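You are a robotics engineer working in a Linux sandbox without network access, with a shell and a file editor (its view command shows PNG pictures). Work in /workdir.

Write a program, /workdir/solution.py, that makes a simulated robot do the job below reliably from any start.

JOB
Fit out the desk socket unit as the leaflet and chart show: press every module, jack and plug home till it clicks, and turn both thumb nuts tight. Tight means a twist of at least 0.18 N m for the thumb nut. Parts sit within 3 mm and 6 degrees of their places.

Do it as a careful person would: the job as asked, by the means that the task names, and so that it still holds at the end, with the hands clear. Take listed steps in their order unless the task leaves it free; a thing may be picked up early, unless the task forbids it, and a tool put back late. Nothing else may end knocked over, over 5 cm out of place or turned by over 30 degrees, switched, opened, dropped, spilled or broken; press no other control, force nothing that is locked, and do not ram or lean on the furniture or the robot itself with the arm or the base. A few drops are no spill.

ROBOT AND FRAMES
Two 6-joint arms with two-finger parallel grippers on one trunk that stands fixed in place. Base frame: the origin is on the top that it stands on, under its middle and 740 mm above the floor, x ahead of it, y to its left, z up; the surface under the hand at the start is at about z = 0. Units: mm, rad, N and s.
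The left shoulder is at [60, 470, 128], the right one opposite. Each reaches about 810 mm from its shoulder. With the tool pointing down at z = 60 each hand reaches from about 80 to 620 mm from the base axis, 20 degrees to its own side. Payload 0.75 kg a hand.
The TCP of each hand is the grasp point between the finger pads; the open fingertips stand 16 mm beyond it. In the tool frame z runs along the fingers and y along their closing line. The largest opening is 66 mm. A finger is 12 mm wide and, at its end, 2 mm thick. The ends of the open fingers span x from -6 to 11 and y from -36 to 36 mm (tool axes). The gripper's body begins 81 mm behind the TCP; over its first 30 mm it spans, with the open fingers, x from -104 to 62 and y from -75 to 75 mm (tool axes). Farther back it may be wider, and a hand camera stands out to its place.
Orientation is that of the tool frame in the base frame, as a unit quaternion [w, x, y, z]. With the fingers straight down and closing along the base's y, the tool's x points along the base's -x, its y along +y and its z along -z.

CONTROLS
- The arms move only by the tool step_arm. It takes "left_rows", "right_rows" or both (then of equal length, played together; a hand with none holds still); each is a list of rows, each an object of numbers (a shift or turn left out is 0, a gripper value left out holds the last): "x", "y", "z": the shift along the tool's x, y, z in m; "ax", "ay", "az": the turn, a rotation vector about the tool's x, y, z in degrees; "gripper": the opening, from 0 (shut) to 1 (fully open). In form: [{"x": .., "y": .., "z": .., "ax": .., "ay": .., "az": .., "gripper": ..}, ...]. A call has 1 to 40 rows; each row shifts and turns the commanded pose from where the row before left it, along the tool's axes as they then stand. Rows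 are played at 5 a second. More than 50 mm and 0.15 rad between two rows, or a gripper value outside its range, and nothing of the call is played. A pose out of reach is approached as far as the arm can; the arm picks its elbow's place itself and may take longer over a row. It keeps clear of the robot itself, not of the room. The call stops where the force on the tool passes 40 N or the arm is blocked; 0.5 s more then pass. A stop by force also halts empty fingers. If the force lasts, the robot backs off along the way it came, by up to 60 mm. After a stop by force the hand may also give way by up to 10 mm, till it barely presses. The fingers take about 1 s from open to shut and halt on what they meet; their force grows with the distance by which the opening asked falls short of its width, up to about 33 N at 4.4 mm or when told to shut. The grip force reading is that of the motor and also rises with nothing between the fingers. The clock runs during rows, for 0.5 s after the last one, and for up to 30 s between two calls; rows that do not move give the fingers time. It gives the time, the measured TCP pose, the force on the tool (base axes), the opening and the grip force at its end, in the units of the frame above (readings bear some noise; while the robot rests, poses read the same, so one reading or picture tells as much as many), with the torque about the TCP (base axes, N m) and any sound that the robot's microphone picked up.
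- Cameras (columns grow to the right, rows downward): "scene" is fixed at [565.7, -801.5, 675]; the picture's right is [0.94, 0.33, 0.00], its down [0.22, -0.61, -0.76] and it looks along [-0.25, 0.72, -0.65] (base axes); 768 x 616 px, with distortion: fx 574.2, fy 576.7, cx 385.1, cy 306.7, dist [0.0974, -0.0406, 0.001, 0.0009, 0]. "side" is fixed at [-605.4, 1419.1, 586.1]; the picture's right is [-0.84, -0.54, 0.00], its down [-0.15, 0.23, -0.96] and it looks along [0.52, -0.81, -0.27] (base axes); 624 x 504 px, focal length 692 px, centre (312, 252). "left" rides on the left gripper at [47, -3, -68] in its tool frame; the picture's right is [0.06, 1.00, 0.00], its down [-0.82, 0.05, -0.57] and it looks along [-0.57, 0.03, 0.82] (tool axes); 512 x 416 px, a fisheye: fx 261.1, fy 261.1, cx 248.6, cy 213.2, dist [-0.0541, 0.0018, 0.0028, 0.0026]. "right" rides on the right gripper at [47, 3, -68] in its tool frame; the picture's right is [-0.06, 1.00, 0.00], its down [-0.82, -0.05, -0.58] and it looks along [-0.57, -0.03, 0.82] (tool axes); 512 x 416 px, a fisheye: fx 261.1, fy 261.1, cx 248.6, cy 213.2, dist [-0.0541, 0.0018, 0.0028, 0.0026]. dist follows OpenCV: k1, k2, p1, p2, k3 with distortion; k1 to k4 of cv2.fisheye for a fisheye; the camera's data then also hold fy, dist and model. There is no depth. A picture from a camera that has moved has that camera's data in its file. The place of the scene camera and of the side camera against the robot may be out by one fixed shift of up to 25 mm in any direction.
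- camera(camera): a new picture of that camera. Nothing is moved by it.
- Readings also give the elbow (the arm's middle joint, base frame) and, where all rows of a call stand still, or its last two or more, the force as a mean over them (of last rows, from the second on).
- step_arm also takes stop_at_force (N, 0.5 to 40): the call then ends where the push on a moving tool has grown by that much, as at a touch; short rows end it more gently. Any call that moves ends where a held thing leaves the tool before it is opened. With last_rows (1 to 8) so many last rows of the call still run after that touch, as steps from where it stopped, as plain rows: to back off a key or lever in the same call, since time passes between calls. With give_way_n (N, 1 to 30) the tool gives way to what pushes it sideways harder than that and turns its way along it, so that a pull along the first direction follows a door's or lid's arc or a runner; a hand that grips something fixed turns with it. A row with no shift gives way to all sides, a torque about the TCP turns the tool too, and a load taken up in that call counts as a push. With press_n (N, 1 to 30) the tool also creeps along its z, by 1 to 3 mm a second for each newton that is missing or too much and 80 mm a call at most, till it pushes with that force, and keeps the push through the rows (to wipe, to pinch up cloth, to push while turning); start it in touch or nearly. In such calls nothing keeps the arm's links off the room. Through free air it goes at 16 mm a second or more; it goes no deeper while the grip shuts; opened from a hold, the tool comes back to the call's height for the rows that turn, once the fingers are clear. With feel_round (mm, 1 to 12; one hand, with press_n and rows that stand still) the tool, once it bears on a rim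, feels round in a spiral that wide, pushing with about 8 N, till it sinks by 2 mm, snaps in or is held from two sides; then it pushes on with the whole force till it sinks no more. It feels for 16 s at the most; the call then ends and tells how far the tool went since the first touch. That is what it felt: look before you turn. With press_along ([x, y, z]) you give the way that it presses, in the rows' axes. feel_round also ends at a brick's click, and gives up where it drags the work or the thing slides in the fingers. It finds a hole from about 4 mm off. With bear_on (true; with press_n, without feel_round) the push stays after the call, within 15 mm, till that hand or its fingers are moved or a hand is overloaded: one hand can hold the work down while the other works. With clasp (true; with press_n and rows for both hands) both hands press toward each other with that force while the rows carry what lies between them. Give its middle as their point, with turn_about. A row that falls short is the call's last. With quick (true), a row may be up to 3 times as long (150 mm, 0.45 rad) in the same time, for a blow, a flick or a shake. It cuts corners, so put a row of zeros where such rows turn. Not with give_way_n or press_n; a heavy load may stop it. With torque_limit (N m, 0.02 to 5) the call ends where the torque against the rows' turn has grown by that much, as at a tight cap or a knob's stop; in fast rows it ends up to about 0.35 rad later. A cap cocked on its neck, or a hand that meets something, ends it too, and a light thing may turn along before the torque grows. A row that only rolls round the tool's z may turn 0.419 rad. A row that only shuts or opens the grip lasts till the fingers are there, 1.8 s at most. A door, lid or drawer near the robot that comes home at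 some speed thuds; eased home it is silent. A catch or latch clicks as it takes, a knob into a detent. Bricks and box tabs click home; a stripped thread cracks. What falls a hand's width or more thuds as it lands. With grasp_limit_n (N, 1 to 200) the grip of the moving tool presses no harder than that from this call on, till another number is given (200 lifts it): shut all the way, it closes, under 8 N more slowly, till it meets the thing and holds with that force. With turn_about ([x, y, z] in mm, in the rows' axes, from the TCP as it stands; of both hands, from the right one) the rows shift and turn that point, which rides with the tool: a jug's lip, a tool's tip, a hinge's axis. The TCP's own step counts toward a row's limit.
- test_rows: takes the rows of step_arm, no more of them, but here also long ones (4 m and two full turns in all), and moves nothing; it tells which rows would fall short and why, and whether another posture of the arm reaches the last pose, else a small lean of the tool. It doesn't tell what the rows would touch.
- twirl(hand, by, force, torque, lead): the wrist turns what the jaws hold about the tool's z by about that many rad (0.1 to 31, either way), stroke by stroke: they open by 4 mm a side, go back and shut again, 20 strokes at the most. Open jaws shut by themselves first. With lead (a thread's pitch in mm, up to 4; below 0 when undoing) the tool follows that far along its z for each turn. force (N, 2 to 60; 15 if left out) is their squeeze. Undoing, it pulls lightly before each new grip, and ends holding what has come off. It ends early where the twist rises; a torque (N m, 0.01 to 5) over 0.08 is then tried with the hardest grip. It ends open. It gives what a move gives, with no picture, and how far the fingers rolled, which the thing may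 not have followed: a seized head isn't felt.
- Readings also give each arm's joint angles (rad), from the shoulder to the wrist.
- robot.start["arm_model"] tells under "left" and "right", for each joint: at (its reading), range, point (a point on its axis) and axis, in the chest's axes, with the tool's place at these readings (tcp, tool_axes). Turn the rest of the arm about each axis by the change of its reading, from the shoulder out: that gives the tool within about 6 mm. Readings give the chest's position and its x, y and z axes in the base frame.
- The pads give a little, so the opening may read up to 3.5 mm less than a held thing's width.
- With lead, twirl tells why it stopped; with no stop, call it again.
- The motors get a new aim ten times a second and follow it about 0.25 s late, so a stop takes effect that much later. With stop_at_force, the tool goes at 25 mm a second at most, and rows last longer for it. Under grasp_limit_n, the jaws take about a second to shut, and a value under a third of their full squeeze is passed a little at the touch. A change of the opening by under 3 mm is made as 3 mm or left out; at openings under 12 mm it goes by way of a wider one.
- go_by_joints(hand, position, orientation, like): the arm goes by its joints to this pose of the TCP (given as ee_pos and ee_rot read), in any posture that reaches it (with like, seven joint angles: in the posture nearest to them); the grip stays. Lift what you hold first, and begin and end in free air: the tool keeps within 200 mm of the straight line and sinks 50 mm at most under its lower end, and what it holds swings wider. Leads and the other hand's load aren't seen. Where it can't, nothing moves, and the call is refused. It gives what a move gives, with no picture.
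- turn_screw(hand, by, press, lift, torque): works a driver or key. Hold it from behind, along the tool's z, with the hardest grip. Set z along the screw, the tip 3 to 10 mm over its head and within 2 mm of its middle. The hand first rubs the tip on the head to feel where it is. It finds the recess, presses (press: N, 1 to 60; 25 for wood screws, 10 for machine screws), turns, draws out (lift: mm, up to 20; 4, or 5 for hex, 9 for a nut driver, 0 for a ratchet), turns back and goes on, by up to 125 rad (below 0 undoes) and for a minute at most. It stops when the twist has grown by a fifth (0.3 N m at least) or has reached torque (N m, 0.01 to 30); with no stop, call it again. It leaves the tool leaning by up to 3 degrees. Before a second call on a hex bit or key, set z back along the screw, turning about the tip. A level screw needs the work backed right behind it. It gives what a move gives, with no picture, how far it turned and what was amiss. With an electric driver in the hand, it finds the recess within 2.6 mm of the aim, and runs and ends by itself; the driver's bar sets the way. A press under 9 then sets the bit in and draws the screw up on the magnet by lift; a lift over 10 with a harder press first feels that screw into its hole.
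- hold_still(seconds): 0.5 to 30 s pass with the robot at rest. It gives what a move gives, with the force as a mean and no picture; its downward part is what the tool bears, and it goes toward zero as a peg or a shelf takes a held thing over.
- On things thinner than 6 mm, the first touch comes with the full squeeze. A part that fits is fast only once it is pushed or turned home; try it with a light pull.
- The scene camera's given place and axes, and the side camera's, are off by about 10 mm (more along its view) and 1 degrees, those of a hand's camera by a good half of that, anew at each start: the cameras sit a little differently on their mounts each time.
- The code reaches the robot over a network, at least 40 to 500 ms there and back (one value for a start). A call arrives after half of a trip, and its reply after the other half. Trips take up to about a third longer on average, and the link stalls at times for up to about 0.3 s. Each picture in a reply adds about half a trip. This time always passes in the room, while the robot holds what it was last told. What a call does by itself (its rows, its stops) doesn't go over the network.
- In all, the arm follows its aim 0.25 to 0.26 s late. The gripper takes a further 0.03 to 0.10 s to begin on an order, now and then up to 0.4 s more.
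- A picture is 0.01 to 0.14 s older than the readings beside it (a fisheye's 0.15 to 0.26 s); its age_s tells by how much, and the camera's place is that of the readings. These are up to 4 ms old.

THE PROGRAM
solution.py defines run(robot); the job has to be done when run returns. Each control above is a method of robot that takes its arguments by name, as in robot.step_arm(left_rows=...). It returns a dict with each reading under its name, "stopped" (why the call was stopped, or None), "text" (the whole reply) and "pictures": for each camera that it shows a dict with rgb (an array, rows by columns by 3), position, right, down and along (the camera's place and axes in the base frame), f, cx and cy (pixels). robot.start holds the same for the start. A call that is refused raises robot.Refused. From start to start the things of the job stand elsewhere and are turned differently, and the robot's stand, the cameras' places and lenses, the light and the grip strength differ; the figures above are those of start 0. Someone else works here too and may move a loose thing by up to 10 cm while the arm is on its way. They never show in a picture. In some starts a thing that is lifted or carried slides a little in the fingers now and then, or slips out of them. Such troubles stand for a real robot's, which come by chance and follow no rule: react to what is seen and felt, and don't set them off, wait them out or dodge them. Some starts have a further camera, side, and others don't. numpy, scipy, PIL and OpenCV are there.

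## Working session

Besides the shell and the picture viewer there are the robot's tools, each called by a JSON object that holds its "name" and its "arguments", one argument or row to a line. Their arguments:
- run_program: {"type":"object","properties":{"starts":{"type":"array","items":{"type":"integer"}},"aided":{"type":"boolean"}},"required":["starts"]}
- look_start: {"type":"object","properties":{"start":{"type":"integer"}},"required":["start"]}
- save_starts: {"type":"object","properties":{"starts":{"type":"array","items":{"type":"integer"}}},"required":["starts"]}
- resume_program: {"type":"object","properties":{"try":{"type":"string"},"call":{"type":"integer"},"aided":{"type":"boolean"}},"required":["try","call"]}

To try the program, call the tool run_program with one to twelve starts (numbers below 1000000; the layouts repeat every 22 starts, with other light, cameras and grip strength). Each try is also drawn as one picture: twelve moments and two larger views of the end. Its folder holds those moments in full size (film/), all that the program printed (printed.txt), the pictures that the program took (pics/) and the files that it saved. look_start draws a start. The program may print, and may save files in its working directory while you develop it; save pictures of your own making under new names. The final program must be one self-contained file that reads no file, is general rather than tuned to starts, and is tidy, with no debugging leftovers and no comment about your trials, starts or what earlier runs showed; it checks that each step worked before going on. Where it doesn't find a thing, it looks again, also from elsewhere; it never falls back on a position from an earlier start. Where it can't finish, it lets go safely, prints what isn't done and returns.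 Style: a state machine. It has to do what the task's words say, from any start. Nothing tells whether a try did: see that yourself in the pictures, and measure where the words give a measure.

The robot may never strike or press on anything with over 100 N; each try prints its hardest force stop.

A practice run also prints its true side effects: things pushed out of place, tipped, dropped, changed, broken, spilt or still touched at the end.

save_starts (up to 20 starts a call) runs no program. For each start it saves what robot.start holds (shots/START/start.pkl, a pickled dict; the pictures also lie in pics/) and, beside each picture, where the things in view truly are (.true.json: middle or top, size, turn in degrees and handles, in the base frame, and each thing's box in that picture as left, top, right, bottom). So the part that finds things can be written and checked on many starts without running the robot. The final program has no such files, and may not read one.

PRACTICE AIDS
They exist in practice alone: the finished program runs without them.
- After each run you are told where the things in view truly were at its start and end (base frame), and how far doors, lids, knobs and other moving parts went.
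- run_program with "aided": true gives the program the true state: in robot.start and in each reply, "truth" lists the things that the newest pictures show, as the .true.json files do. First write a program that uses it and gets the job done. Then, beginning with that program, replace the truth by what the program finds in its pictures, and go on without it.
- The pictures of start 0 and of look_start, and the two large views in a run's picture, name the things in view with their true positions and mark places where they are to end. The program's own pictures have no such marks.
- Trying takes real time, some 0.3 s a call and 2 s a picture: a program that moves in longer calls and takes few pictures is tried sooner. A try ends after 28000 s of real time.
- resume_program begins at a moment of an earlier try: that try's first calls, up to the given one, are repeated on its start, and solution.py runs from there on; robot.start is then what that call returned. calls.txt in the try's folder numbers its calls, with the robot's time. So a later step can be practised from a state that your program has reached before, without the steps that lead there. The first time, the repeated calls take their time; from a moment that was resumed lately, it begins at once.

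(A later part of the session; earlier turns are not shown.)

```bash
cd /workdir; cat src/e_rcontrol.py src/f_room.py src/g_move.py
```

```text
# ---------------------------------------------------------------- moving the arms

class Trouble(Exception):
    """A step did not go as it should."""


def friction(hand, q):
    """How far each joint hangs from its command, and how far it trails it when it moves (rad)."""
    load = weight_torques(*chain(hand, q))[1]
    return np.array([0, 1 + 2 * load, 7, 0, 0, 0]) / 1000, np.array([2.3, 4.5 + 0.8 * abs(load), 7.3, 2, 2, 1.5]) / 1000


STIFFNESS = np.array([60, 265, 227, 40, 60, 10.0])
EMPTY = 1.8


class Arm:
    """One arm: its readings, the command that it is believed to hold, and its load with its pose in the tool's axes."""

    def __init__(self, hand, start):
        self.hand = hand
        self.offset, self.offset_sums = np.zeros(6), (np.eye(6) * 0.02, np.zeros(6))
        self.read(start)
        self.geometry = Geometry(hand, inv(forward(hand, self.q)) @ View(start["pictures"][hand]).T)
        self.command, self.bias, self.lean = self.q.copy(), np.zeros((2, 6)), np.zeros(6)
        self.load, self.grasp, self.held_width = None, None, 0.0

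    def read(self, reply):
        angles = np.delete(reply[self.hand + "_joint angles"], 2)
        self.reading = pose(reply[self.hand + "_ee_pos"], forward(self.hand, angles)[:3, :3])
        self.q = backward(self.hand, shifted(self.reading, self.offset[:3] + self.reading[:3, :3] @ self.offset[3:]))
        self.width, self.squeeze = reply[self.hand + "_width"], reply[self.hand + "_finger_force"]
        self.force, self.torque = np.array(reply[self.hand + "_ft_force"]), np.array(reply[self.hand + "_torque"])

    def read_picture(self, view):
        """Take the finer pose that comes with a picture, and learn how the plain readings differ from it."""
        T = view.T @ inv(self.geometry.given_mount)
        self.q = backward(self.hand, T)
        A, gap = np.c_[np.eye(3), T[:3, :3]], T[:3, 3] - self.reading[:3, 3]
        if norm(gap - A @ self.offset) < 4:
            self.offset_sums = self.offset_sums[0] + A.T @ A, self.offset_sums[1] + A.T @ gap
            self.offset = np.linalg.solve(*self.offset_sums)

    @property
    def tool(self):
        return self.geometry.tool(self.q)

    def joints(self, T):
        q = self.geometry.joints(T)
        if np.isnan(q).any():
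            raise Trouble("a pose is out of reach")
        return q

    def line(self, A, B, step=10.0):
        """Joint angles along the straight way between two tool poses."""
        d = difference(B, A)
        n = max(1, math.ceil(max(norm(d[:3]) / step, norm(d[3:]) / (step * 0.006))))
        return [self.joints(nudged(A, d * i / n)) for i in range(1, n + 1)]

    def through(self, stops):
        """Joint angles, closely spaced, from here through the stops."""
        way = [self.q]
        for stop in stops:
            way += list(np.linspace(way[-1], stop, 2 + int(np.abs((stop - way[-1]) * (1, 1, 1, 0.5, 0.5, 0.3)).max() / 0.025))[1:])
        return np.array(way)

    def paced(self, way, gaps):
        """One set of joint angles a row along a way: slower at both ends and where the gaps to other things are small."""
        T = forward(self.hand, way)
        lengths = np.maximum(norm(np.diff(T[:, :3, 3], axis=0), axis=1) / 38, norm(np.diff(T[:, :3, :3], axis=0), axis=(1, 2)) / 0.18)
        along = np.r_[0, np.cumsum(lengths / np.clip(np.minimum(gaps[1:], gaps[:-1]) / 24, 0.25, 1) + 1e-6)]
        steps = np.r_[0.6, np.ones(max(0, math.ceil(along[-1] - 1.45))), 0.6, 0.25]
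        marks = np.cumsum(steps) / steps.sum() * along[-1]
        return list(np.array([np.interp(marks, along, column) for column in way.T]).T)

    def commands(self, way):
        """The commands that make the joints follow a way despite their friction, ending with that friction relaxed."""
        self.lean, last, out = np.zeros(6), self.q, []
        for q in way:
            self.lean = np.clip(self.lean + (q - last) / 0.0015, -1, 1)
            hang, trail = friction(self.hand, q)
            out.append(q - hang + self.bias.mean(0) + (trail + (self.bias[1] - self.bias[0]) / 2) * self.lean)
            last = q
        return out + [out[-1], last - hang + self.bias.mean(0)]

    def learn(self, goal):
        """After a slow move: note by how much each joint misses its goal when it comes from this side, and less so from the other."""
        self.bias += (goal - self.q) * (0.8 + 0.2 * np.outer((-1, 1), self.lean))

    def bearing(self, point, force):
        """The command that makes the soft joints, from where they are, bear on a point with a force (N)."""
        points, axes, _ = chain(self.hand, self.q)
        return self.q - friction(self.hand, self.q)[0] + self.bias.mean(0) + np.cross(axes, point - points) @ force / 1000 / STIFFNESS

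    def rows(self, commands):
        """Rows of step_arm that lead through the commands; a step too long for one row is split."""
        rows, here = [], forward(self.hand, self.command)
        for command in commands:
            goal = forward(self.hand, command)
            d = difference(goal, here)
            n = max(1, math.ceil(norm(d[:3]) / 49), math.ceil(norm(d[3:]) / 0.148))
            for _ in range(n):
                then = nudged(here, d / n)
                step = inv(here) @ then
                rows.append(dict(zip(("x", "y", "z", "ax", "ay", "az"),
                                     np.r_[step[:3, 3] / 1000, np.degrees(log_rot(step[:3, :3]))].tolist())))
                here = then
        self.command = commands[-1] if commands else self.command
        return rows


class Body:
    """The robot's calls, with both arms' readings kept up to date."""

    def __init__(self, robot):
        self.robot = robot
        self.arms = {hand: Arm(hand, robot.start) for hand in HANDS}
        self.text, self.stopped, self.sounds, self.pictures = "", None, [], 0
        for arm in self.arms.values():
            self.relax(arm)

    def call(self, name, **arguments):
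        try:
            reply = getattr(self.robot, name)(**arguments)
        except self.robot.Refused as refusal:
            log("REFUSED", name, refusal)
            raise Trouble(f"the robot refused: {refusal}") from None
        for arm in self.arms.values():
            arm.read(reply)
        self.text, self.stopped = self.text + reply["text"], reply["stopped"]
        self.sounds += re.findall(r"snap|pop|click", " ".join(re.findall(r"heard:(.*)", reply["text"])))

    def relax(self, arm):
        """Command an arm to stay just where it is, so that it presses on nothing and its command is known again."""
        arm.command, arm.bias, stopped = arm.q - friction(arm.hand, arm.q)[0], np.zeros((2, 6)), self.stopped
        T = forward(arm.hand, arm.command)
        with contextlib.suppress(Trouble):
            self.call("go_by_joints", hand=arm.hand, position=(apply(T, -arm.offset[3:]) - arm.offset[:3]).tolist(),
                      orientation=np.roll(Rotation.from_matrix(T[:3, :3]).as_quat(), 1).tolist(), like=np.insert(arm.q, 2, 0).tolist())
        self.stopped = stopped

    def play(self, commands, widths=None, **options):
        """Play each arm's commands together. Returns whether all ran to their end."""
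        rows = {arm: arm.rows(own) for arm, own in commands.items()}
        count = max(map(len, rows.values()))
        for arm, own in rows.items():
            own += [{"x": 0.0} for _ in range(count - len(own))]
            if widths and arm in widths:
                own[0]["gripper"] = min(1.0, widths[arm] / OPENING)
        self.text = ""
        for i in range(0, count, 40):
            self.call("step_arm", **{arm.hand + "_rows": own[i:i + 40] for arm, own in rows.items()}, **options)
            whole = not self.stopped and "out of reach" not in self.text
            if not whole or "press_n" in options:
                for arm in rows:
                    self.relax(arm)
            if any(arm.load and arm.width < EMPTY for arm in self.arms.values()):
                raise Trouble("a thing left the fingers")
            if not whole:
                return False
        return True

    def follow(self, ways, widths=None, slow=True):
        """Follow ways through free air. Where the arms come to rest after a slow move tells of their friction."""
        if not self.play({arm: arm.commands(way) for arm, way in ways.items()}, widths):
            raise Trouble(f"a move was cut short: {self.stopped or 'out of reach'}")
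        for arm, way in ways.items():
            log("   off", arm.hand[0], (forward(arm.hand, arm.q) - forward(arm.hand, way[-1]))[:3, 3], arm=arm, way=way, slow=slow)
            if slow:
                arm.learn(way[-1])
            else:
                arm.bias[:] = 0

    def roll(self, arm, angle, step, **options):
        """Turn the hand about its own axis. Returns whether it went all the way."""
        count = math.ceil(abs(angle) / step)
        self.call("step_arm", **{arm.hand + "_rows": [{"az": math.degrees(angle / count)}] * count}, **options)
        arm.command = arm.command - np.eye(6)[5] * SIDE[arm.hand] * angle
        if self.stopped:
            self.relax(arm)
        return not self.stopped

    def look(self, arm):
        view = View(self.robot.camera(camera=arm.hand)["pictures"][arm.hand])
        geometry, self.pictures = arm.geometry, self.pictures + 1
        arm.read_picture(view)
        view.number, view.hand, view.q, view.opening, view.tool = self.pictures, arm.hand, arm.q, arm.width, arm.tool
        view.T = view.tool @ geometry.eye
        view.unmasked = view.free.copy()
        mask_own_fingers(view, geometry.eye, arm.width)
        return view


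# ---------------------------------------------------------------- clearance between solids

class Hulls:
    """Convex pieces that move together, each given by eight corners, with a margin to keep round each."""

    def __init__(self, corners, margins):
        self.corners, self.margins = corners, np.broadcast_to(margins, len(corners))
        cube = corners.reshape(-1, 2, 2, 2, 3)
        faces = [np.take(cube, side, axis) for axis in (1, 2, 3) for side in (0, 1)]
        self.normals = unit(np.stack([np.cross(f[:, 1, 1] - f[:, 0, 0], f[:, 1, 0] - f[:, 0, 1]) for f in faces], 1))
        self.edges = unit(np.stack([(faces[k + 1] - faces[k]).sum((1, 2)) for k in (0, 2, 4)], 1))
        self.centres = corners.mean(1)
        self.radii = norm(corners - self.centres[:, None], axis=2).max(1) + self.margins

    def __add__(self, other):
        return Hulls(np.concatenate([self.corners, other.corners]), np.r_[self.margins, other.margins])


class Blocks:
    """Boxes that stand in the way, from a list of (boxes, pose, margin)."""

    def __init__(self, groups):
        self.back = np.concatenate([inv(T @ pose(boxes.mean(1))) for boxes, T, _ in groups])
        self.half = np.concatenate([(boxes[:, 1] - boxes[:, 0]) / 2 for boxes, _, _ in groups])
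        self.margins = np.concatenate([np.broadcast_to(margin, len(boxes)) for boxes, _, margin in groups])


def box_distance(local, half):
    return norm(np.maximum(np.abs(local) - half, 0), axis=-1)


def clearance(hulls, poses, blocks, enough):
    """For each pose of the hulls, the least gap to the blocks (negative when they overlap), up to enough."""
    out = np.full(len(poses), float(enough))
    for first in range(0, len(poses), 40):
        T = poses[first:first + 40]
        centres = hulls.centres @ T[:, :3, :3].transpose(0, 2, 1) + T[:, None, :3, 3]
        middle = centres.mean((0, 1))
        span = (norm(centres - middle, axis=2) + hulls.radii).max()
        near = np.flatnonzero(box_distance(apply(blocks.back, middle), blocks.half) - blocks.margins < span + enough)
        local = (centres @ blocks.back[near, :3, :3].reshape(-1, 3).T).reshape(centres.shape[:2] + (-1, 3)) + blocks.back[near, :3, 3]
        n, p, b = np.nonzero(box_distance(local, blocks.half[near]) - blocks.margins[near] - hulls.radii[:, None] < enough)
        b = near[b]
        M = blocks.back[b] @ T[n]
        R = M[:, :3, :3].transpose(0, 2, 1)
        across = np.cross((hulls.edges[p] @ R)[:, :, None], np.eye(3)).reshape(-1, 9, 3)
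        axes = np.concatenate([np.broadcast_to(np.eye(3), R.shape), hulls.normals[p] @ R, unit(across + 1e-6)], 1)
        along = (hulls.corners[p] @ R + M[:, None, :3, 3]) @ axes.transpose(0, 2, 1)
        gaps = (np.maximum(along.min(1), -along.max(1)) - (np.abs(axes) @ blocks.half[b][:, :, None])[..., 0]).max(1)
        np.minimum.at(out, first + n, gaps - hulls.margins[p] - blocks.margins[b])
    return out


def gripper_hulls(*widths, body_margin=5):
    fingers = finger_corners(widths, (TIP[2], 2, -15, -31, -55, -81))
    return Hulls(np.concatenate([fingers, box_corners(BODY_BOXES)]), np.r_[(0, 0, 0.3, 1, 2) * 2, np.full(len(BODY_BOXES), body_margin)])


def gripper_boxes(*widths):
    fingers = finger_corners(widths, (TIP[2], 11, 7, 2, -7, -18, -31, -45, -62, -81))
    return np.concatenate([np.stack([fingers.min(1), fingers.max(1)], 1), BODY_BOXES])


def shape_hulls(shape, T, margin=0.0):
    return Hulls(apply(T, box_corners(shape.boxes)), margin)


UPPER_BOXES = np.array([[(-22, -32, -25), (22, 32, 322)], [(-22, -32, 278), (80, 32, 322)]], float)
FOREARM_BOXES = np.array([[(-28, -34, -20), (28, 34, 200)], [(-38, -38, 200), (38, 38, 325)]], float)
FOREARM_HULLS = Hulls(box_corners(FOREARM_BOXES), 8)
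UPPER_BLOCKS = Blocks([(UPPER_BOXES, pose(), 12)])


def round_boxes(radius, z0, z1):
    """Boxes that together cover an upright cylinder."""
    return np.array([[(-radius * u, -radius * v, z0), (radius * u, radius * v, z1)] for u, v in ((1, 0.45), (0.8, 0.8), (0.45, 1))])


def slab(top):
    return np.array([[(-2000, -2000, -500), (2000, 2000, top)]], float), pose(), 0


TRUNK = [(solid_shape(np.concatenate([round_boxes(53, 0, 48), round_boxes(35, 48, 108)])), pose()),
         (solid_shape(round_boxes(30, 0, 600)), pose((0, 0, 90), rot_y(rad(-18))))]
TRUNK += [(solid_shape(np.concatenate([round_boxes(107, 0, 10), round_boxes(73, 10, 85), round_boxes(58, 85, 160),
                                       [[(-200, -55, 0), (-70, 55, 75)]]])), pose(shoulder(hand) * (1, 1, 0))) for hand in HANDS]
TABLE = np.array([(-410, -585), (260, 585)])
BEYOND_TABLE = np.array([[(-100, 590, 0), (400, 700, 30)], [(-100, 700, 0), (400, 900, 320)], [(-400, -900, 0), (400, -720, 120)],
                         [(380, -700, 0), (500, 700, 800)]], float)


class Room:
    """What is known of the table: the unit, the furniture round it and the things of the job."""

    def __init__(self, things):
        self.unit, self.things = pose((320, 0, 0)), things
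        self.furniture, self.table_tints = [], {}
        self.unexplored = [(np.array([[(-50, -620, 0), (700, 620, 88)], [(480, -450, 0), (700, 480, 130)],
                                      [(530, -450, 0), (700, 480, 210)]], float), pose(), 0)]

    def placed(self, without=()):
        """The things whose place is known and that no hand holds."""
        return [t for t in self.things if t.pose is not None and t not in without]

    def shapes(self, without=()):
        return [(UNIT, self.unit)] + TRUNK + self.furniture + [(t.shape, t.pose) for t in self.placed(without)]

    def blocks(self, without=(), more=()):
        return Blocks(self.unexplored + [(BEYOND_TABLE, self.unit, 0)] + [(shape.boxes, T, 0) for shape, T in self.shapes(without)] + list(more))

    def seats(self, thing):
        """The poses in which a thing is in its place."""
        return self.unit @ pose(thing.seat, rot_z(circle_steps(360 / thing.turns)))

    def seat_near(self, thing, T):
        return min(self.seats(thing), key=lambda seat: norm(seat - T))


# ---------------------------------------------------------------- getting about

ROOMY = 24


def park_pose(hand):
    return pose((270, 420 * SIDE[hand], 220), DOWN)


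def arm_gaps(arm, q, hulls, blocks, enough=ROOMY):
    """The clearance of the hand and the forearm at each of many joint angles."""
    upper, forearm, tool = arm.geometry.rough_links(q)
    return np.minimum.reduce([clearance(hulls, tool, blocks, enough), clearance(FOREARM_HULLS, forearm, blocks, enough),
                              clearance(hulls, inv(upper) @ tool, UPPER_BLOCKS, enough)])


class Mover(Body):
    """Moves the arms round what is known of the room."""

    def __init__(self, robot, room):
        super().__init__(robot)
        self.room = room

    def other(self, arm):
        return next(a for a in self.arms.values() if a is not arm)

    def hulls(self, arm, width=None):
        hulls = gripper_hulls(arm.width, arm.width if width is None else width)
        return hulls + shape_hulls(arm.load.shape, arm.grasp, 1.0) if arm.load else hulls

    def blocks(self, arm):
        """All that is in an arm's way: the other arm too, and the height of a thing that was moved unseen."""
        other = self.other(arm)
        upper, forearm, _ = other.geometry.rough_links(other.q)
        more = [(UPPER_BOXES, upper, 10), (FOREARM_BOXES, forearm, 10), (gripper_boxes(other.width), other.tool, 3), slab(42)]
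        if other.load:
            more.append((other.load.shape.boxes, other.tool @ other.grasp, 0))
        return self.room.blocks(more=more)

    def routes(self, arm, goal):
        """Ways to the goal, from the direct one to those that go high and round."""
        def rise(T, height):
            lift = height - T[2, 3]
            stops = arm.geometry.rough_joints(shifted(T, np.outer(np.arange(1, 5) / 4, EZ * max(lift, 0))))
            return list(stops[np.isfinite(strain(stops))]) if lift > 0 else []

        def withdrawal(T):
            stop = arm.geometry.rough_joints(T @ pose((0, 0, -45)))
            return ([stop], T @ pose((0, 0, -45))) if np.isfinite(strain(stop)) else ([], T)

        here, there, end = arm.tool, goal, arm.joints(goal)
        yield [end]
        for height in (90, 125, 170, 230):
            yield rise(here, height) + rise(there, height)[::-1] + [end]
        (out, here), (into, there) = withdrawal(here), withdrawal(there)
        middles = [[]] + [[arm.joints(pose((x, y * SIDE[arm.hand], 260), DOWN))] for x, y in ((300, 200), (300, 420), (230, 100))]
        for middle, height in itertools.product(middles, (150, 240)):
            yield out + rise(here, height) + middle + rise(there, height)[::-1] + into + [end]

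    def route(self, arm, goal, width=None):
        """The rows' joint angles for the first way that is clear, or else for the clearest."""
        hulls, blocks, best = self.hulls(arm, width), self.blocks(arm), (-np.inf, None, None)
        for stops in self.routes(arm, goal):
            way = arm.through(stops)
            gaps = arm_gaps(arm, way, hulls, blocks)
            along = np.r_[0, np.cumsum(norm(np.diff(forward(arm.hand, way)[:, :3, 3], axis=0), axis=1))]
            wanted = np.minimum(15, np.minimum(gaps[0] + 0.12 * along, gaps[-1] + 0.12 * (along[-1] - along)) - 1)
            merit = (gaps - wanted).min()
            if merit > best[0]:
                best = merit, way, gaps
            if merit >= 0:
                break
        _, way, gaps = best
        if gaps[-1] < -1 or gaps.min() < min(gaps[0] - 2, gaps[-1] - 2, 3):
            raise Trouble("no clear way")
        return arm.paced(way, gaps)

    def travel(self, arm, goal, width=None):
        self.follow({arm: self.route(arm, goal, width)}, None if width is None else {arm: width}, slow=False)

    def slide(self, arm, goal, step=7.0):
        self.follow({arm: arm.line(arm.tool, goal, step)})

    def hover(self, arm, goal, point, tolerance):
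        """Slide to a pose, and again till a point that rides with the tool is within a tolerance (mm) of its place."""
        for _ in range(4):
            self.slide(arm, goal, 3)
            if norm((apply(arm.tool, point) - apply(goal, point)) * (1, 1, 0.6)) < tolerance:
                break

    def withdraw(self, arm, distance, way=None):
        """Go straight back, or along a given way, gently at first and as far as the arm reaches."""
        marks = np.r_[np.arange(3, min(distance, 10), 3), np.linspace(min(distance, 14), distance, 1 + int(distance // 14))]
        poses = shifted(arm.tool, np.outer(marks, -arm.tool[:3, 2] if way is None else way))
        count = np.isfinite(strain(arm.geometry.rough_joints(poses))).cumprod().sum()
        if count:
            self.follow({arm: [arm.joints(T) for T in poses[:count]]})

    def park(self, arm):
        if norm(arm.tool[:3, 3] - park_pose(arm.hand)[:3, 3]) > 40:
            self.travel(arm, park_pose(arm.hand))

    def grip(self, widths, squeeze=200):
        if not any(self.play({arm: [arm.command] * 4 for arm in widths}, widths, grasp_limit_n=squeeze) for _ in range(2)):
            raise Trouble(f"the fingers were stopped: {self.stopped}")

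    def vantage(self, arm, target, distance, taken=(), slant_cost=1.0):
        """A tool pose from which the hand's camera sees a point well, unlike the views already taken, and its cost."""
        slants = [(0, 0)] + [(rad(slant), azimuth) for slant in (15, 30, 45) for azimuth in circle_steps(30)]
        R = np.concatenate([rot_z(azimuth) @ rot_y(slant) @ DOWN @ rot_z(circle_steps(30)) for slant, azimuth in slants])
        places = target - R[:, :, 2] * distance
        tools = pose(places, R @ rot_x(rad(-10))) @ inv(arm.geometry.eye)
        q = arm.geometry.rough_joints(tools)
        cost = strain(q) + slant_cost * (angle_to(R[:, :, 2], -EZ) / 25) ** 2 + 0.1 * np.nan_to_num(np.abs(q - arm.q)).sum(1)
        for view in taken:
            cost += 3 * np.exp(-(angle_to(-R[:, :, 2], unit(view.T[:3, 3] - target)) / 25) ** 2)
            cost += 2 * np.exp(-(np.nan_to_num((q - view.q) * (1, 1, 1, 1.5, 1.5, 0.8)) ** 2).sum(1)) * (view.hand == arm.hand)
        best = np.argsort(cost)[:80]
        best = best[np.isfinite(cost[best])]
        best = best[arm_gaps(arm, q[best], self.hulls(arm, OPENING), self.room.blocks(more=[slab(45)])) > 12]
        return (tools[best[0]], cost[best[0]]) if len(best) else (None, np.inf)
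```

```bash
cd /workdir; cat src/h_find.py src/h_survey.py
```

```text
# ---------------------------------------------------------------- finding things in pictures

GRID = 4.0
GROUND = np.stack(np.meshgrid(np.arange(-70, 640, GRID), np.arange(-660, 661, GRID), [0.0], indexing="ij"), -1)[:, :, 0]


def terrain(points, shapes):
    """The height of what is known under points of the table."""
    height = np.zeros(points.shape[:-1])
    for shape, T in shapes:
        if T[2, 2] > 0.99:
            local = apply(inv(T), points)[..., :2]
            for lo, hi in shape.boxes:
                inside = ((local > lo[:2]) & (local < hi[:2])).all(-1)
                height[inside] = np.maximum(height[inside], T[2, 3] + hi[2])
    return height


def shown(view, points, others):
    """Which points the view shows."""
    out = view.is_free(view.project(points))
    out[out] = ~hidden(view, points[out], others)
    return out


def read_table(view, room):
    """Note the table's tint in a view: all colours are told against it."""
    points = level_shifts(220, 12, 480) + (230, 0, 1)
    points = points[norm(points - view.T[:3, 3], axis=1) < 380]
    points = points[shown(view, points, room.shapes())]
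    if len(points) > 40:
        room.table_tints[view.hand] = np.median(tints(view, view.project(points)), 0)
    view.table = room.table_tints[view.hand]


def good_views(views, point, others, count):
    """The nearest views that show a point, from unlike sides."""
    around = point + np.array([(0, 0, 0), (9, 0, 3), (-9, 0, 3), (0, 9, 3), (0, -9, 3)])
    costs = {}
    for view in views:
        if norm(view.T[:3, 3] - point) < 420:
            share = shown(view, around, others).mean()
            if share > 0.3:
                costs[view] = norm(view.T[:3, 3] - point) / share ** 0.7 * (1 + (norm(view.project(point) - view.centre) / 330) ** 4)
    chosen = []
    while costs and len(chosen) < count:
        chosen.append(min(costs, key=costs.get))
        side = unit(chosen[-1].T[:3, 3] - point)
        costs = {v: c * (1 + 0.3 * math.exp(-(angle_to(unit(v.T[:3, 3] - point), side) / 25) ** 2))
                 for v, c in costs.items() if v is not chosen[-1]}
    return chosen


class Votes:
    """Over the table: how much the views agree that there is something of each colour at a height above what is known."""

    def __init__(self, views, others, unit_pose, height):
        self.ground = terrain(GROUND, others)
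        points = GROUND + EZ * (self.ground[..., None] + height)
        self.maps = {name: np.zeros(self.ground.shape) for name in COLOURS}
        total = np.full(self.ground.shape, 0.05)
        for view in views:
            distance = norm(points - view.T[:3, 3], axis=2)
            seen = distance < 420
            seen[seen] = shown(view, points[seen], others)
            weight = (250 / np.maximum(distance[seen], 150)) ** 3
            total[seen] += weight
            for name, share in colour_shares(view, view.project(points[seen])).items():
                self.maps[name][seen] += share * weight
        local = apply(inv(unit_pose), GROUND)[..., :2]
        for name in self.maps:
            self.maps[name] *= ((local > TABLE[0]) & (local < TABLE[1])).all(-1) / total

    def spots(self, colours, size, count, taken):
        """The likeliest places, apart from those taken, for a thing of some colours and about a size: points on what it would lie on."""
        votes = sum(self.maps[colour] * np.where(self.ground > 0, 0.5 if colour in NEUTRAL else 1, 1) for colour in colours)
        for shape, T in taken:
            hull = cv2.convexHull(np.round((apply(T, shape.corners)[:, 1::-1] - GROUND[0, 0, 1::-1]) / GRID).astype(np.int32))
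            cv2.fillConvexPoly(votes, hull, 0)
            cv2.polylines(votes, [hull], True, 0, 3)
        inner = cv2.GaussianBlur(votes, (0, 0), size / 4 / GRID)
        rating = inner - 0.9 * cv2.GaussianBlur(votes, (0, 0), size / 1.3 / GRID)
        peaks = np.argwhere((rating == cv2.dilate(rating, np.ones((7, 7)))) & (rating > 0.07))
        peaks = peaks[np.argsort(-rating[tuple(peaks.T)])][:count]
        return [GROUND[i, j] + EZ * np.median(self.ground[max(i - 1, 0):i + 2, max(j - 1, 0):j + 2]) for i, j in peaks]


def face_error(view, shape, T, others):
    """How far the holes and marks of a module's face are from what the view shows, and how much the view counts."""
    squareness = T[:3, 2] @ unit(view.T[:3, 3] - apply(T, shape.face[0]))
    if squareness < 0.5:
        return 0.0, 0.0
    seen = shown(view, apply(T, shape.face), others)
    if seen.mean() < 0.7:
        return 0.0, 0.0
    tint = tints(view, view.project(apply(T, shape.face[seen])))
    off = tint - np.median(tint[~shape.marked[seen]], 0)
    red = np.clip((off[:, 0] - 0.25) / 0.15, 0, 1)
    dark = np.clip((-off[:, 2] - 0.25) / 0.15, 0, 1) * (1 - red)
    wrong = np.abs(red - shape.marked[seen]) if shape.rocker else np.abs(dark - shape.marked[seen]) + red
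    return wrong.mean(), squareness ** 8


def merit_of(views, thing, T, others):
    """How well a thing at T explains the views (0 to 1): by its edges, its colour inside and not outside, and its face."""
    shape, merits, weights, faces = thing.shape, [0.0], [3.0], [(0.0, 0.01)]
    for view in views:
        own = fit_shape([view], shape, T, firm(0.7, 0.2), others, reaches=(3,), most=200)
        inner = apply(own.T, shape.inner)
        inner = view.project(inner[shown(view, inner, others)])
        if own.seen < 8 or len(inner) < 10:
            continue
        outline = view.project(apply(own.T, shape.corners))
        ways = rot_z(circle_steps(10))[:, :2, 0]
        ring = outline[(outline @ ways.T).argmax(0)] + 3.5 * ways
        ring = np.concatenate([ring * k + np.roll(ring, 1, 0) * (1 - k) for k in (0.2, 0.5, 0.8)])
        shares, outside = colour_shares(view, inner), colour_shares(view, ring)[thing.colour]
        inside = shares[thing.colour] + shape.rocker * shares["red"]
        merits.append(0.5 * own.score + 0.5 * min(inside.mean() / 0.6, 1) - 0.25 * (outside * view.is_free(ring)).mean())
        weights.append(own.seen)
        if shape.face is not None:
            faces.append(face_error(view, shape, own.T, others))
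    errors, counts = np.transpose(faces)
    return np.average(merits, weights=weights) - 1.5 * np.average(errors, weights=counts)


def settle(views, thing, starts, others):
    """Fit a thing from several starts, as it rests there or, where several views clearly tell so, as leaning. Sets the fit's merit."""
    fits, shape, reaches = [], thing.shape, (6, 4, 2.5)
    for start in starts:
        lever, lowest = start[:3, :3] @ shape.middle, apply(start, shape.corners)[:, 2].min()
        fit = level = fit_shape(views, shape, start, firm((5, 5, 0.3), (0.5, 0.5, 10), lever=lever), others, reaches, most=200)
        if len(views) > 1:
            leaning = fit_shape(views, shape, level.T, firm(4, 9, lever=lever), others, reaches, start, most=200)
            if (leaning.score > level.score + 0.04 and angle_to(leaning.T[2, :3], start[2, :3]) > 4
                    and apply(leaning.T, shape.corners)[:, 2].min() > min(lowest - 1.5, 2.5)):
                fit = leaning
        fit.merit = merit_of(views, thing, fit.T, others) - 0.02 * (fit is not level)
        fits.append(fit)
    return max(fits, key=lambda fit: fit.merit)


def fit_in_hole(views, thing, bottom, heights, others):
    """Fit a thing that stands in a hole, at one of some heights over the pose bottom or near the first. Sets the fit's merit."""
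    poses = shifted(bottom, np.outer(heights, EZ))
    starts = [poses[0]] + best_starts(views, thing.shape, poses, level_shifts(0.5, 0.5), 3, others, 150, 2)
    fits = [fit_shape(views, thing.shape, T, firm((0.4, 0.4, 0.3 + 1.7 * (len(poses) > 1)), 1.2), others, (4, 3, 2), most=300) for T in starts]
    for fit in fits:
        fit.merit = merit_of(views, thing, fit.T, others)
    return max(fits, key=lambda fit: fit.merit + fit.score + 0.04 * (fit is fits[0]))


SURE, CREDIBLE, LIKELY = 0.7, 0.62, 0.5
LEANS = [np.eye(3)] + [tipped(axis, degrees) for axis in (0, 1) for degrees in (-12, 12)]


def examine(views, thing, spot, others, usual):
    """The best fit of a thing that lies about a spot, in its usual way or else in any other."""
    views, best, shape = good_views(views, spot + EZ * 12, others, 4), Fit(None), thing.shape
    others = [(s, T) for s, T in others if norm(apply(T, s.middle) - spot) < s.radius + 130]
    key = (usual, *np.round(spot / 10), *(view.number for view in views[:2]))
    if key in thing.examined:
        return best
    thing.examined.add(key)
    for R in (thing.kind.rests[:1] if usual else thing.kind.rests) if views else ():
        span = 360 / thing.turns if abs(R[2, 2]) > 0.99 else 360
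        yaws = pose(spot, rot_z(rad(np.arange(0, span, 12.0 if span > 20 else span))))
        poses = [T @ thing.resting(lean @ R) for T in yaws for lean in (LEANS[:1] if usual or shape.face is not None else LEANS)]
        fit = settle(views, thing, best_starts(views[:3], shape, poses, level_shifts(8 + shape.radius / 6, 2.5), 3 if usual else 5, others, 100), others)
        if shape.face is not None and fit.merit > 0:
            fit = max(fit, settle(views, thing, [fit.T @ pose(R=tipped(2, 90))], others), key=lambda f: f.merit)
        fit.merit -= 0.02 * (R is not thing.kind.rests[0])
        best = max(best, fit, key=lambda f: f.merit)
    return best


def find_things(views, things, room, usual, hints=()):
    """Give a pose to those of the things that the views show, where that is better than the one they have."""
    fixed, votes = room.shapes([t for t in room.things if not (t.home or t.kind is FRAME)]), {}
    for thing in things:
        holes = [(room.unit @ thing.slot, [0])] if thing.slot is not None else []
        holes += [(room.seats(thing)[0], thing.heights)] if thing.offered else []
        for bottom, heights in holes:
            others = room.shapes([thing])
            fit = fit_in_hole(good_views(views, apply(bottom, thing.shape.middle), others, 4), thing, bottom, heights, others)
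            if fit.merit > CREDIBLE and thing.merit < SURE:
                thing.pose, thing.merit, thing.entered = fit.T, max(fit.merit, SURE), len(heights) > 1
    for large, colour in itertools.product((True, False), COLOURS):
        group = [t for t in things if t.merit < SURE and t.colour == colour and (t.shape.face is not None) == large]
        if not group:
            continue
        if large not in votes:
            votes[large] = Votes(views, fixed, room.unit, 36 if large else 6)
        taken = [(t.shape, t.pose) for t in room.placed(group) if not (t.home or t.kind is FRAME)]
        colours = [colour] + ["red"] * any(t.shape.rocker for t in group)
        spots = votes[large].spots(colours, 45 if large else min(t.shape.radius for t in group) * 1.2, len(group) + 3, taken)
        others = room.shapes(group)
        fits = [(settle(good_views(views, t.middle, others, 4), t, [t.pose], others), t) for t in group if t.pose is not None]
        rated = [(fit.merit, fit.T, t) for fit, t in fits if fit.merit > LIKELY]
        for spot, as_usual in [(spot, True) for spot in hints if not large] + [(spot, usual) for spot in spots]:
            if sum(merit > SURE for merit, _, _ in share_out(rated)) == len(group):
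                break
            fits = [(examine(views, t, spot, others, as_usual), t) for t in group]
            rated += [(fit.merit, fit.T, t) for fit, t in fits if fit.merit > LIKELY]
        for thing in group:
            thing.pose, thing.merit = None, 0.0
        for merit, T, thing in share_out(rated):
            thing.pose, thing.merit = T, merit


def share_out(rated):
    """Of (merit, pose, thing), the best, with no thing twice and no two in one place."""
    kept = []
    for merit, T, thing in sorted(rated, key=lambda r: -r[0] - r[2].shape.radius / 300):
        middle = apply(T, thing.shape.middle)
        if all(thing is not t and norm(middle - apply(S, t.shape.middle)) > 0.5 * (t.shape.radius + thing.shape.radius) for _, S, t in kept):
            kept.append((merit, T, thing))
    return kept


def find_boards(views, room):
    """The two boards that lean behind the frame."""
    room.furniture = []
    for shape, y in BOARDS:
        T = room.unit @ pose((190, y, 1), rot_y(-BOARD_LEAN))
        near = [v for v in views if shown(v, apply(T, shape.points), room.shapes()).mean() > 0.35]
        near = sorted(near, key=lambda v: norm(v.T[:3, 3] - T[:3, 3]))[:5]
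        starts = best_starts(near, shape, turned(T, T[:3, 3], np.arange(-14, 15, 2)), level_shifts(60, 4), 8, room.shapes(), 60, 12)
        fit = best_fit(near, shape, starts, firm((10, 10, 1), (0.5, 2, 4)), room.shapes(), reaches=(8, 5, 3), most=150)
        room.furniture.append((shape, fit.T if fit.score > 0.4 else shifted(T, -40 * EX)))
        log("board %.2f" % fit.score)


def find_frame(views, frame, room, around, reach, turn):
    frame.pose, others = None, room.shapes([frame])
    near = [v for y in (-140, 140) for v in good_views(views, apply(around, (0, y, 14)), others, 2)]
    starts = best_starts(near, frame.shape, turned(around, around[:3, 3], np.arange(-turn, turn + 1, 2)), level_shifts(reach, 3), 4, others, 90)
    fit = best_fit(near, frame.shape, starts, firm((8, 8, 4), (3, 3, 3)), others, reaches=(8, 5, 3, 2), most=300)
    frame.merit = fit.score
    if fit.score > LIKELY:
        frame.pose = fit.T


# ---------------------------------------------------------------- getting to know the arms and the table

CALIBRATION_SIGHTS = ((-30, 150, 200), (-40, 60, 190), (-20, 170, 190), (-50, 0, 200), (-10, -40, 190), (-70, 120, 190))
SURVEY_POINTS = ((250, 40), (430, 40), (440, 250), (440, 470), (260, 470), (250, 260), (90, 290), (100, 100))
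PAD = TIP - 4 * EZ


def search_unit(view, T, reach):
    """Find the unit when it is up to reach (mm) from T. Its bays look alike, so a far search also tries one bay further."""
    def best(starts):
        return best_fit([view], UNIT, starts, firm(30, 6), reaches=(10, 7, 5, 3, 2), most=400)

    poses = turned(T, view.on_plane(view.centre, 30)[0], np.arange(-6, 7, 2))
    poses = [shifted(S, d + EZ * z) for d in level_shifts(reach + 15, 45) for z in ((-11, 0, 11) if reach > 20 else (0,)) for S in poses]
    fit = best(best_starts([view], UNIT, poses, level_shifts(min(reach, 24), 3), 5 + reach // 6, most=160, apart=8))
    return best([fit.T @ pose(EY * PITCH * k) for k in range(-2, 3)]) if reach > 30 else fit


def see_fingers(views, geometry):
    """The camera's pose against the fingers, from views with the same opening."""
    fingers, kept = finger_shape(views[0].opening), [(v.T, v.free) for v in views]
    for view in views:
        view.T, view.free = geometry.mount, view.unmasked
    fit = max((fit_shape(views, fingers, pose(shift), firm(4, 0.6), reaches=(9, 5, 3, 2), anchor=pose())
               for shift in ((0, 0, 0), (0, 0, 3), (0, 0, -3), (2, 0, 0), (-2, 0, 0), (0, 2, 0), (0, -2, 0))), key=lambda f: f.score)
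    for view, (T, free) in zip(views, kept):
        view.T, view.free = T, free
    return inv(fit.T) @ geometry.mount, fit.score


class Scout(Mover):
    """Learns the arms' errors from pictures of the unit, and finds out where things are."""

    def look(self, arm):
        view = super().look(arm)
        view.table = self.room.table_tints.get(arm.hand)
        return view

    def calibrate(self, arm, calibration, reach):
        """Look at the unit in several postures, and at the hand's own fingers."""
        room, side, views, good = self.room, SIDE[arm.hand], [], 0
        for x, y, distance in ((None, None, None),) + CALIBRATION_SIGHTS:
            goal = self.vantage(arm, apply(room.unit, (x, y * side, 30)), distance, views, 0.3)[0] if views else pose((270, 70 * side, 200), DOWN)
            if goal is None:
                continue
            self.travel(arm, goal, OPENING)
            views.append(self.look(arm))
            fit = search_unit(views[-1], room.unit, (reach, 24, 24, 12)[min(good, 3)])
            log("cal", arm.hand, "%.2f" % fit.score, difference(fit.T, room.unit)[:3])
            if fit.score > 0.5:
                calibration.add(views[-1], fit)
                calibration.solve(3)
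                room.unit, good = calibration.unit, good + 1
        if good < 4:
            raise Trouble("the unit is not to be seen")
        arm.geometry.eye, score = see_fingers(views[:3], arm.geometry)
        log("fingers %.2f" % score)
        calibration.solve()
        return views

    def survey(self):
        """Calibrate both arms and take pictures of the whole table."""
        room, views = self.room, []
        calibration = Calibration({hand: arm.geometry for hand, arm in self.arms.items()}, room.unit)
        for arm, reach in zip(self.arms.values(), (105, 45)):
            self.park(self.other(arm))
            views += self.calibrate(arm, calibration, reach)
            for x, y in SURVEY_POINTS:
                goal, _ = self.vantage(arm, np.array([x, y * SIDE[arm.hand], 0.0]), 235)
                if goal is not None:
                    self.travel(arm, goal, OPENING)
                    views.append(self.look(arm))
                    fit = fit_shape(views[-1:], UNIT, room.unit, firm(3, 0.7))
                    if fit.score > 0.5 and fit.seen > 60:
                        calibration.add(views[-1], fit)
                        calibration.solve()
                        room.unit = calibration.unit
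        return [self.registered(view) for view in views]

    def registered(self, view):
        """A wide view, set right by the calibration and by the unit in it."""
        geometry = self.arms[view.hand].geometry
        view.T, view.free = geometry.tool(view.q) @ geometry.eye, view.unmasked.copy()
        mask_own_fingers(view, geometry.eye, view.opening)
        fit = fit_shape([view], UNIT, self.room.unit, firm(1.5, 0.3), self.room.shapes()[1:])
        if fit.score > 0.5 and fit.seen > 60:
            view.T = self.room.unit @ inv(fit.T) @ view.T
        read_table(view, self.room)
        return view

    def glance(self, point, distance, taken, slant_cost=1.0):
        """A list with a picture of a point, unlike those taken, or an empty one if no hand gets there."""
        options = [(self.vantage(arm, point, distance, taken, slant_cost), arm) for arm in self.arms.values()]
        (goal, _), arm = min(options, key=lambda o: o[0][1] + norm(o[1].tool[:3, 3] - point) / 300)
        if goal is None:
            return []
        self.park(self.other(arm))
        self.travel(arm, goal, OPENING)
        return [self.registered(self.look(arm))]

    def seek(self, things, around, views=()):
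        """Look for things until they are sure: round a point, in the bays, then all over the table; closely where one may be."""
        room, views, neared = self.room, list(views), []
        bays = [apply(room.unit, (0, bay_y(k), 4)) for k in range(1, 8) if not any(t.home and t.seat[1] == bay_y(k) for t in room.things)]
        sights = [(bay, 175, 4.0) for bay in bays[::2]] + [(np.array([x, y * side, 0.0]), 200, 1.0) for x, y in SURVEY_POINTS for side in (1, -1)]
        if around is not None:
            around = around * (1, 1, 0)
            sights = [(around, 200, 1.0)] * 2 + sorted(sights, key=lambda sight: norm(sight[0] - around))
        while True:
            if len(views) > 1:
                find_things(views, things, room, False, bays)
            log("seek", len(views), [(t.name, round(t.merit, 2), None if t.pose is None else t.middle.round()) for t in things])
            things = [t for t in things if t.merit < SURE]
            fresh = [t for t in things if t.pose is not None and all(norm(t.middle - point) > 15 for point in neared)]
            things = [t for t in things if t in fresh or t.merit < CREDIBLE]
            if fresh:
                neared.append(fresh[0].middle)
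                for _ in range(2):
                    views += self.glance(neared[-1], 135, views[-1:], 0.7)
            elif things and sights:
                point, distance, slant_cost = sights.pop(0)
                views += self.glance(point, distance, views[-30:], slant_cost)
            else:
                return

    def seek_frame(self, frame):
        around = self.room.unit @ pose((FRAME_X, 0, 12))
        views = []
        for y in (200, 60, -60, -200):
            views += self.glance(apply(around, (-20, y, 0)), 230, views)
        for height in (0, -12):
            if frame.pose is None:
                find_frame(views, frame, self.room, shifted(around, EZ * height), 110, 24)

    def sight_lying(self, view, thing, reach):
        """Set a thing's pose right by a close view. Returns whether it is there, as far as the view can tell."""
        others = self.room.shapes([thing])
        starts = best_starts([view], thing.shape, turned(thing.pose, thing.middle, np.arange(-2, 3) * reach / 1.5), level_shifts(reach, 1.5), 2, others, 100, 2)
        known, fit = settle([view], thing, [thing.pose], others), settle([view], thing, starts or [thing.pose], others)
        fit = fit if fit.merit > known.merit + 0.03 else known
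        log("  lying %.2f %.2f" % (fit.merit, fit.score), difference(fit.T, thing.pose) * (1, 1, 1, 57, 57, 57))
        show(view, "lying", thing, fit.T)
        if fit.merit > LIKELY:
            thing.pose = fit.T
            return True
        return shown(view, apply(thing.pose, thing.shape.inner), others).mean() < 0.4

    def sight_load(self, arm, view):
        """Set right how a held thing sits in the fingers. Returns how far (mm) it is from where it was thought to be."""
        thing, R, pad = arm.load, view.tool[:3, :3], apply(view.tool, PAD)
        others, T, shape = self.room.shapes(), view.tool @ arm.grasp, thing.shape

        def fitted(start):
            fit = fit_shape([view], shape, start, firm((1.3, 0.35, 1.0), (0.7, 3, 0.7), R, pad - start[:3, 3]), others, (4, 3, 2), most=300)
            astray = box_distance(apply(inv(fit.T), pad + 2 * R[:, 2]) - shape.middle, (shape.hi - shape.lo) / 2)
            fit.merit = merit_of([view], thing, fit.T, others) - 0.03 * astray
            return fit

        best = fitted(T)
        for reach, turns, count in ((7.5, range(-24, 25, 6), 6), (15, range(-120, 121, 6), 20)):
            poses = [pose(pad, exp_rot(R[:, 1] * rad(turn))) @ pose(-pad) @ T for turn in turns]
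            starts = best_starts([view], shape, poses, level_shifts(reach, 1.5)[:, (0, 2, 1)] @ R.T, count, others, 100, 2)
            rival = max(map(fitted, starts), key=lambda fit: fit.merit)
            best = rival if rival.merit > best.merit + 0.025 + reach / 500 else best
            if best.score > 0.55:
                break
        log("  load %.2f %.2f" % (best.merit, best.score), (inv(view.tool) @ best.T - arm.grasp)[:3, 3], np.degrees(R.T @ difference(best.T, T)[3:]), arm.width)
        show(view, "load", arm.load, best.T)
        if best.score < 0.3:
            return 0.0
        arm.grasp = inv(view.tool) @ best.T
        return norm(apply(best.T, shape.corners) - apply(T, shape.corners), axis=1).max()

    def sight_place(self, view, point, others, host=None):
        """Set a close view right by what is fitted round a point of the unit. Returns how the arm misplaces that point's surroundings."""
        room = self.room
        origin = room.unit @ pose(point)
        fitted = [t for t in room.placed() if t.home]
        loose = [(t.shape, t.pose) for t in room.placed(fitted)] + others
        near = joined([(UNIT, inv(origin) @ room.unit)] + [(t.shape, inv(origin) @ t.pose) for t in fitted], 85)
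        starts = [origin] + best_starts([view], near, [origin], level_shifts(4, 1), 1, loose, 200)
        fit = best_fit([view], near, starts, firm((1.5, 1.5, 0.7), 0.25), loose, reaches=(5, 3, 2), anchor=origin)
        error = fit.T @ inv(origin) if fit.score > 0.3 else pose()
        log("  place %.2f %d" % (fit.score, fit.seen), (fit.T - origin)[:3, 3])
        if host:
            around = [(t.shape, error @ t.pose) for t in fitted if t is not host] + loose
            fit = fit_shape([view], host.shape, error @ host.pose, firm((0.5, 0.5, 0.3), (0.2, 0.2, 0.7)), around, (3, 2))
            error = fit.T @ inv(host.pose) if fit.score > 0.4 else error
            log("  host %.2f %d" % (fit.score, fit.seen), apply(error, origin[:3, 3]) - origin[:3, 3])
        view.T = inv(error) @ view.T
        return error

    def sight_seated(self, view, thing):
        """Set right the pose of a thing that is in its seat or over it. Returns the fit's merit and the arm's error there."""
        error = self.sight_place(view, thing.seat + EZ * thing.kind.depth, [], thing.host)
        seat, others = self.room.seat_near(thing, thing.pose), self.room.shapes([thing])
        fit = fit_in_hole([view], thing, seat, np.r_[(thing.pose - seat)[2, 3], thing.heights], others)
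        thing.pose = fit.T
        log("  seated %.2f %.2f" % (fit.merit, fit.score), difference(fit.T, seat) * (1, 1, 1, 57, 57, 57))
        show(view, "seated", thing, fit.T)
        return fit.merit, error
```

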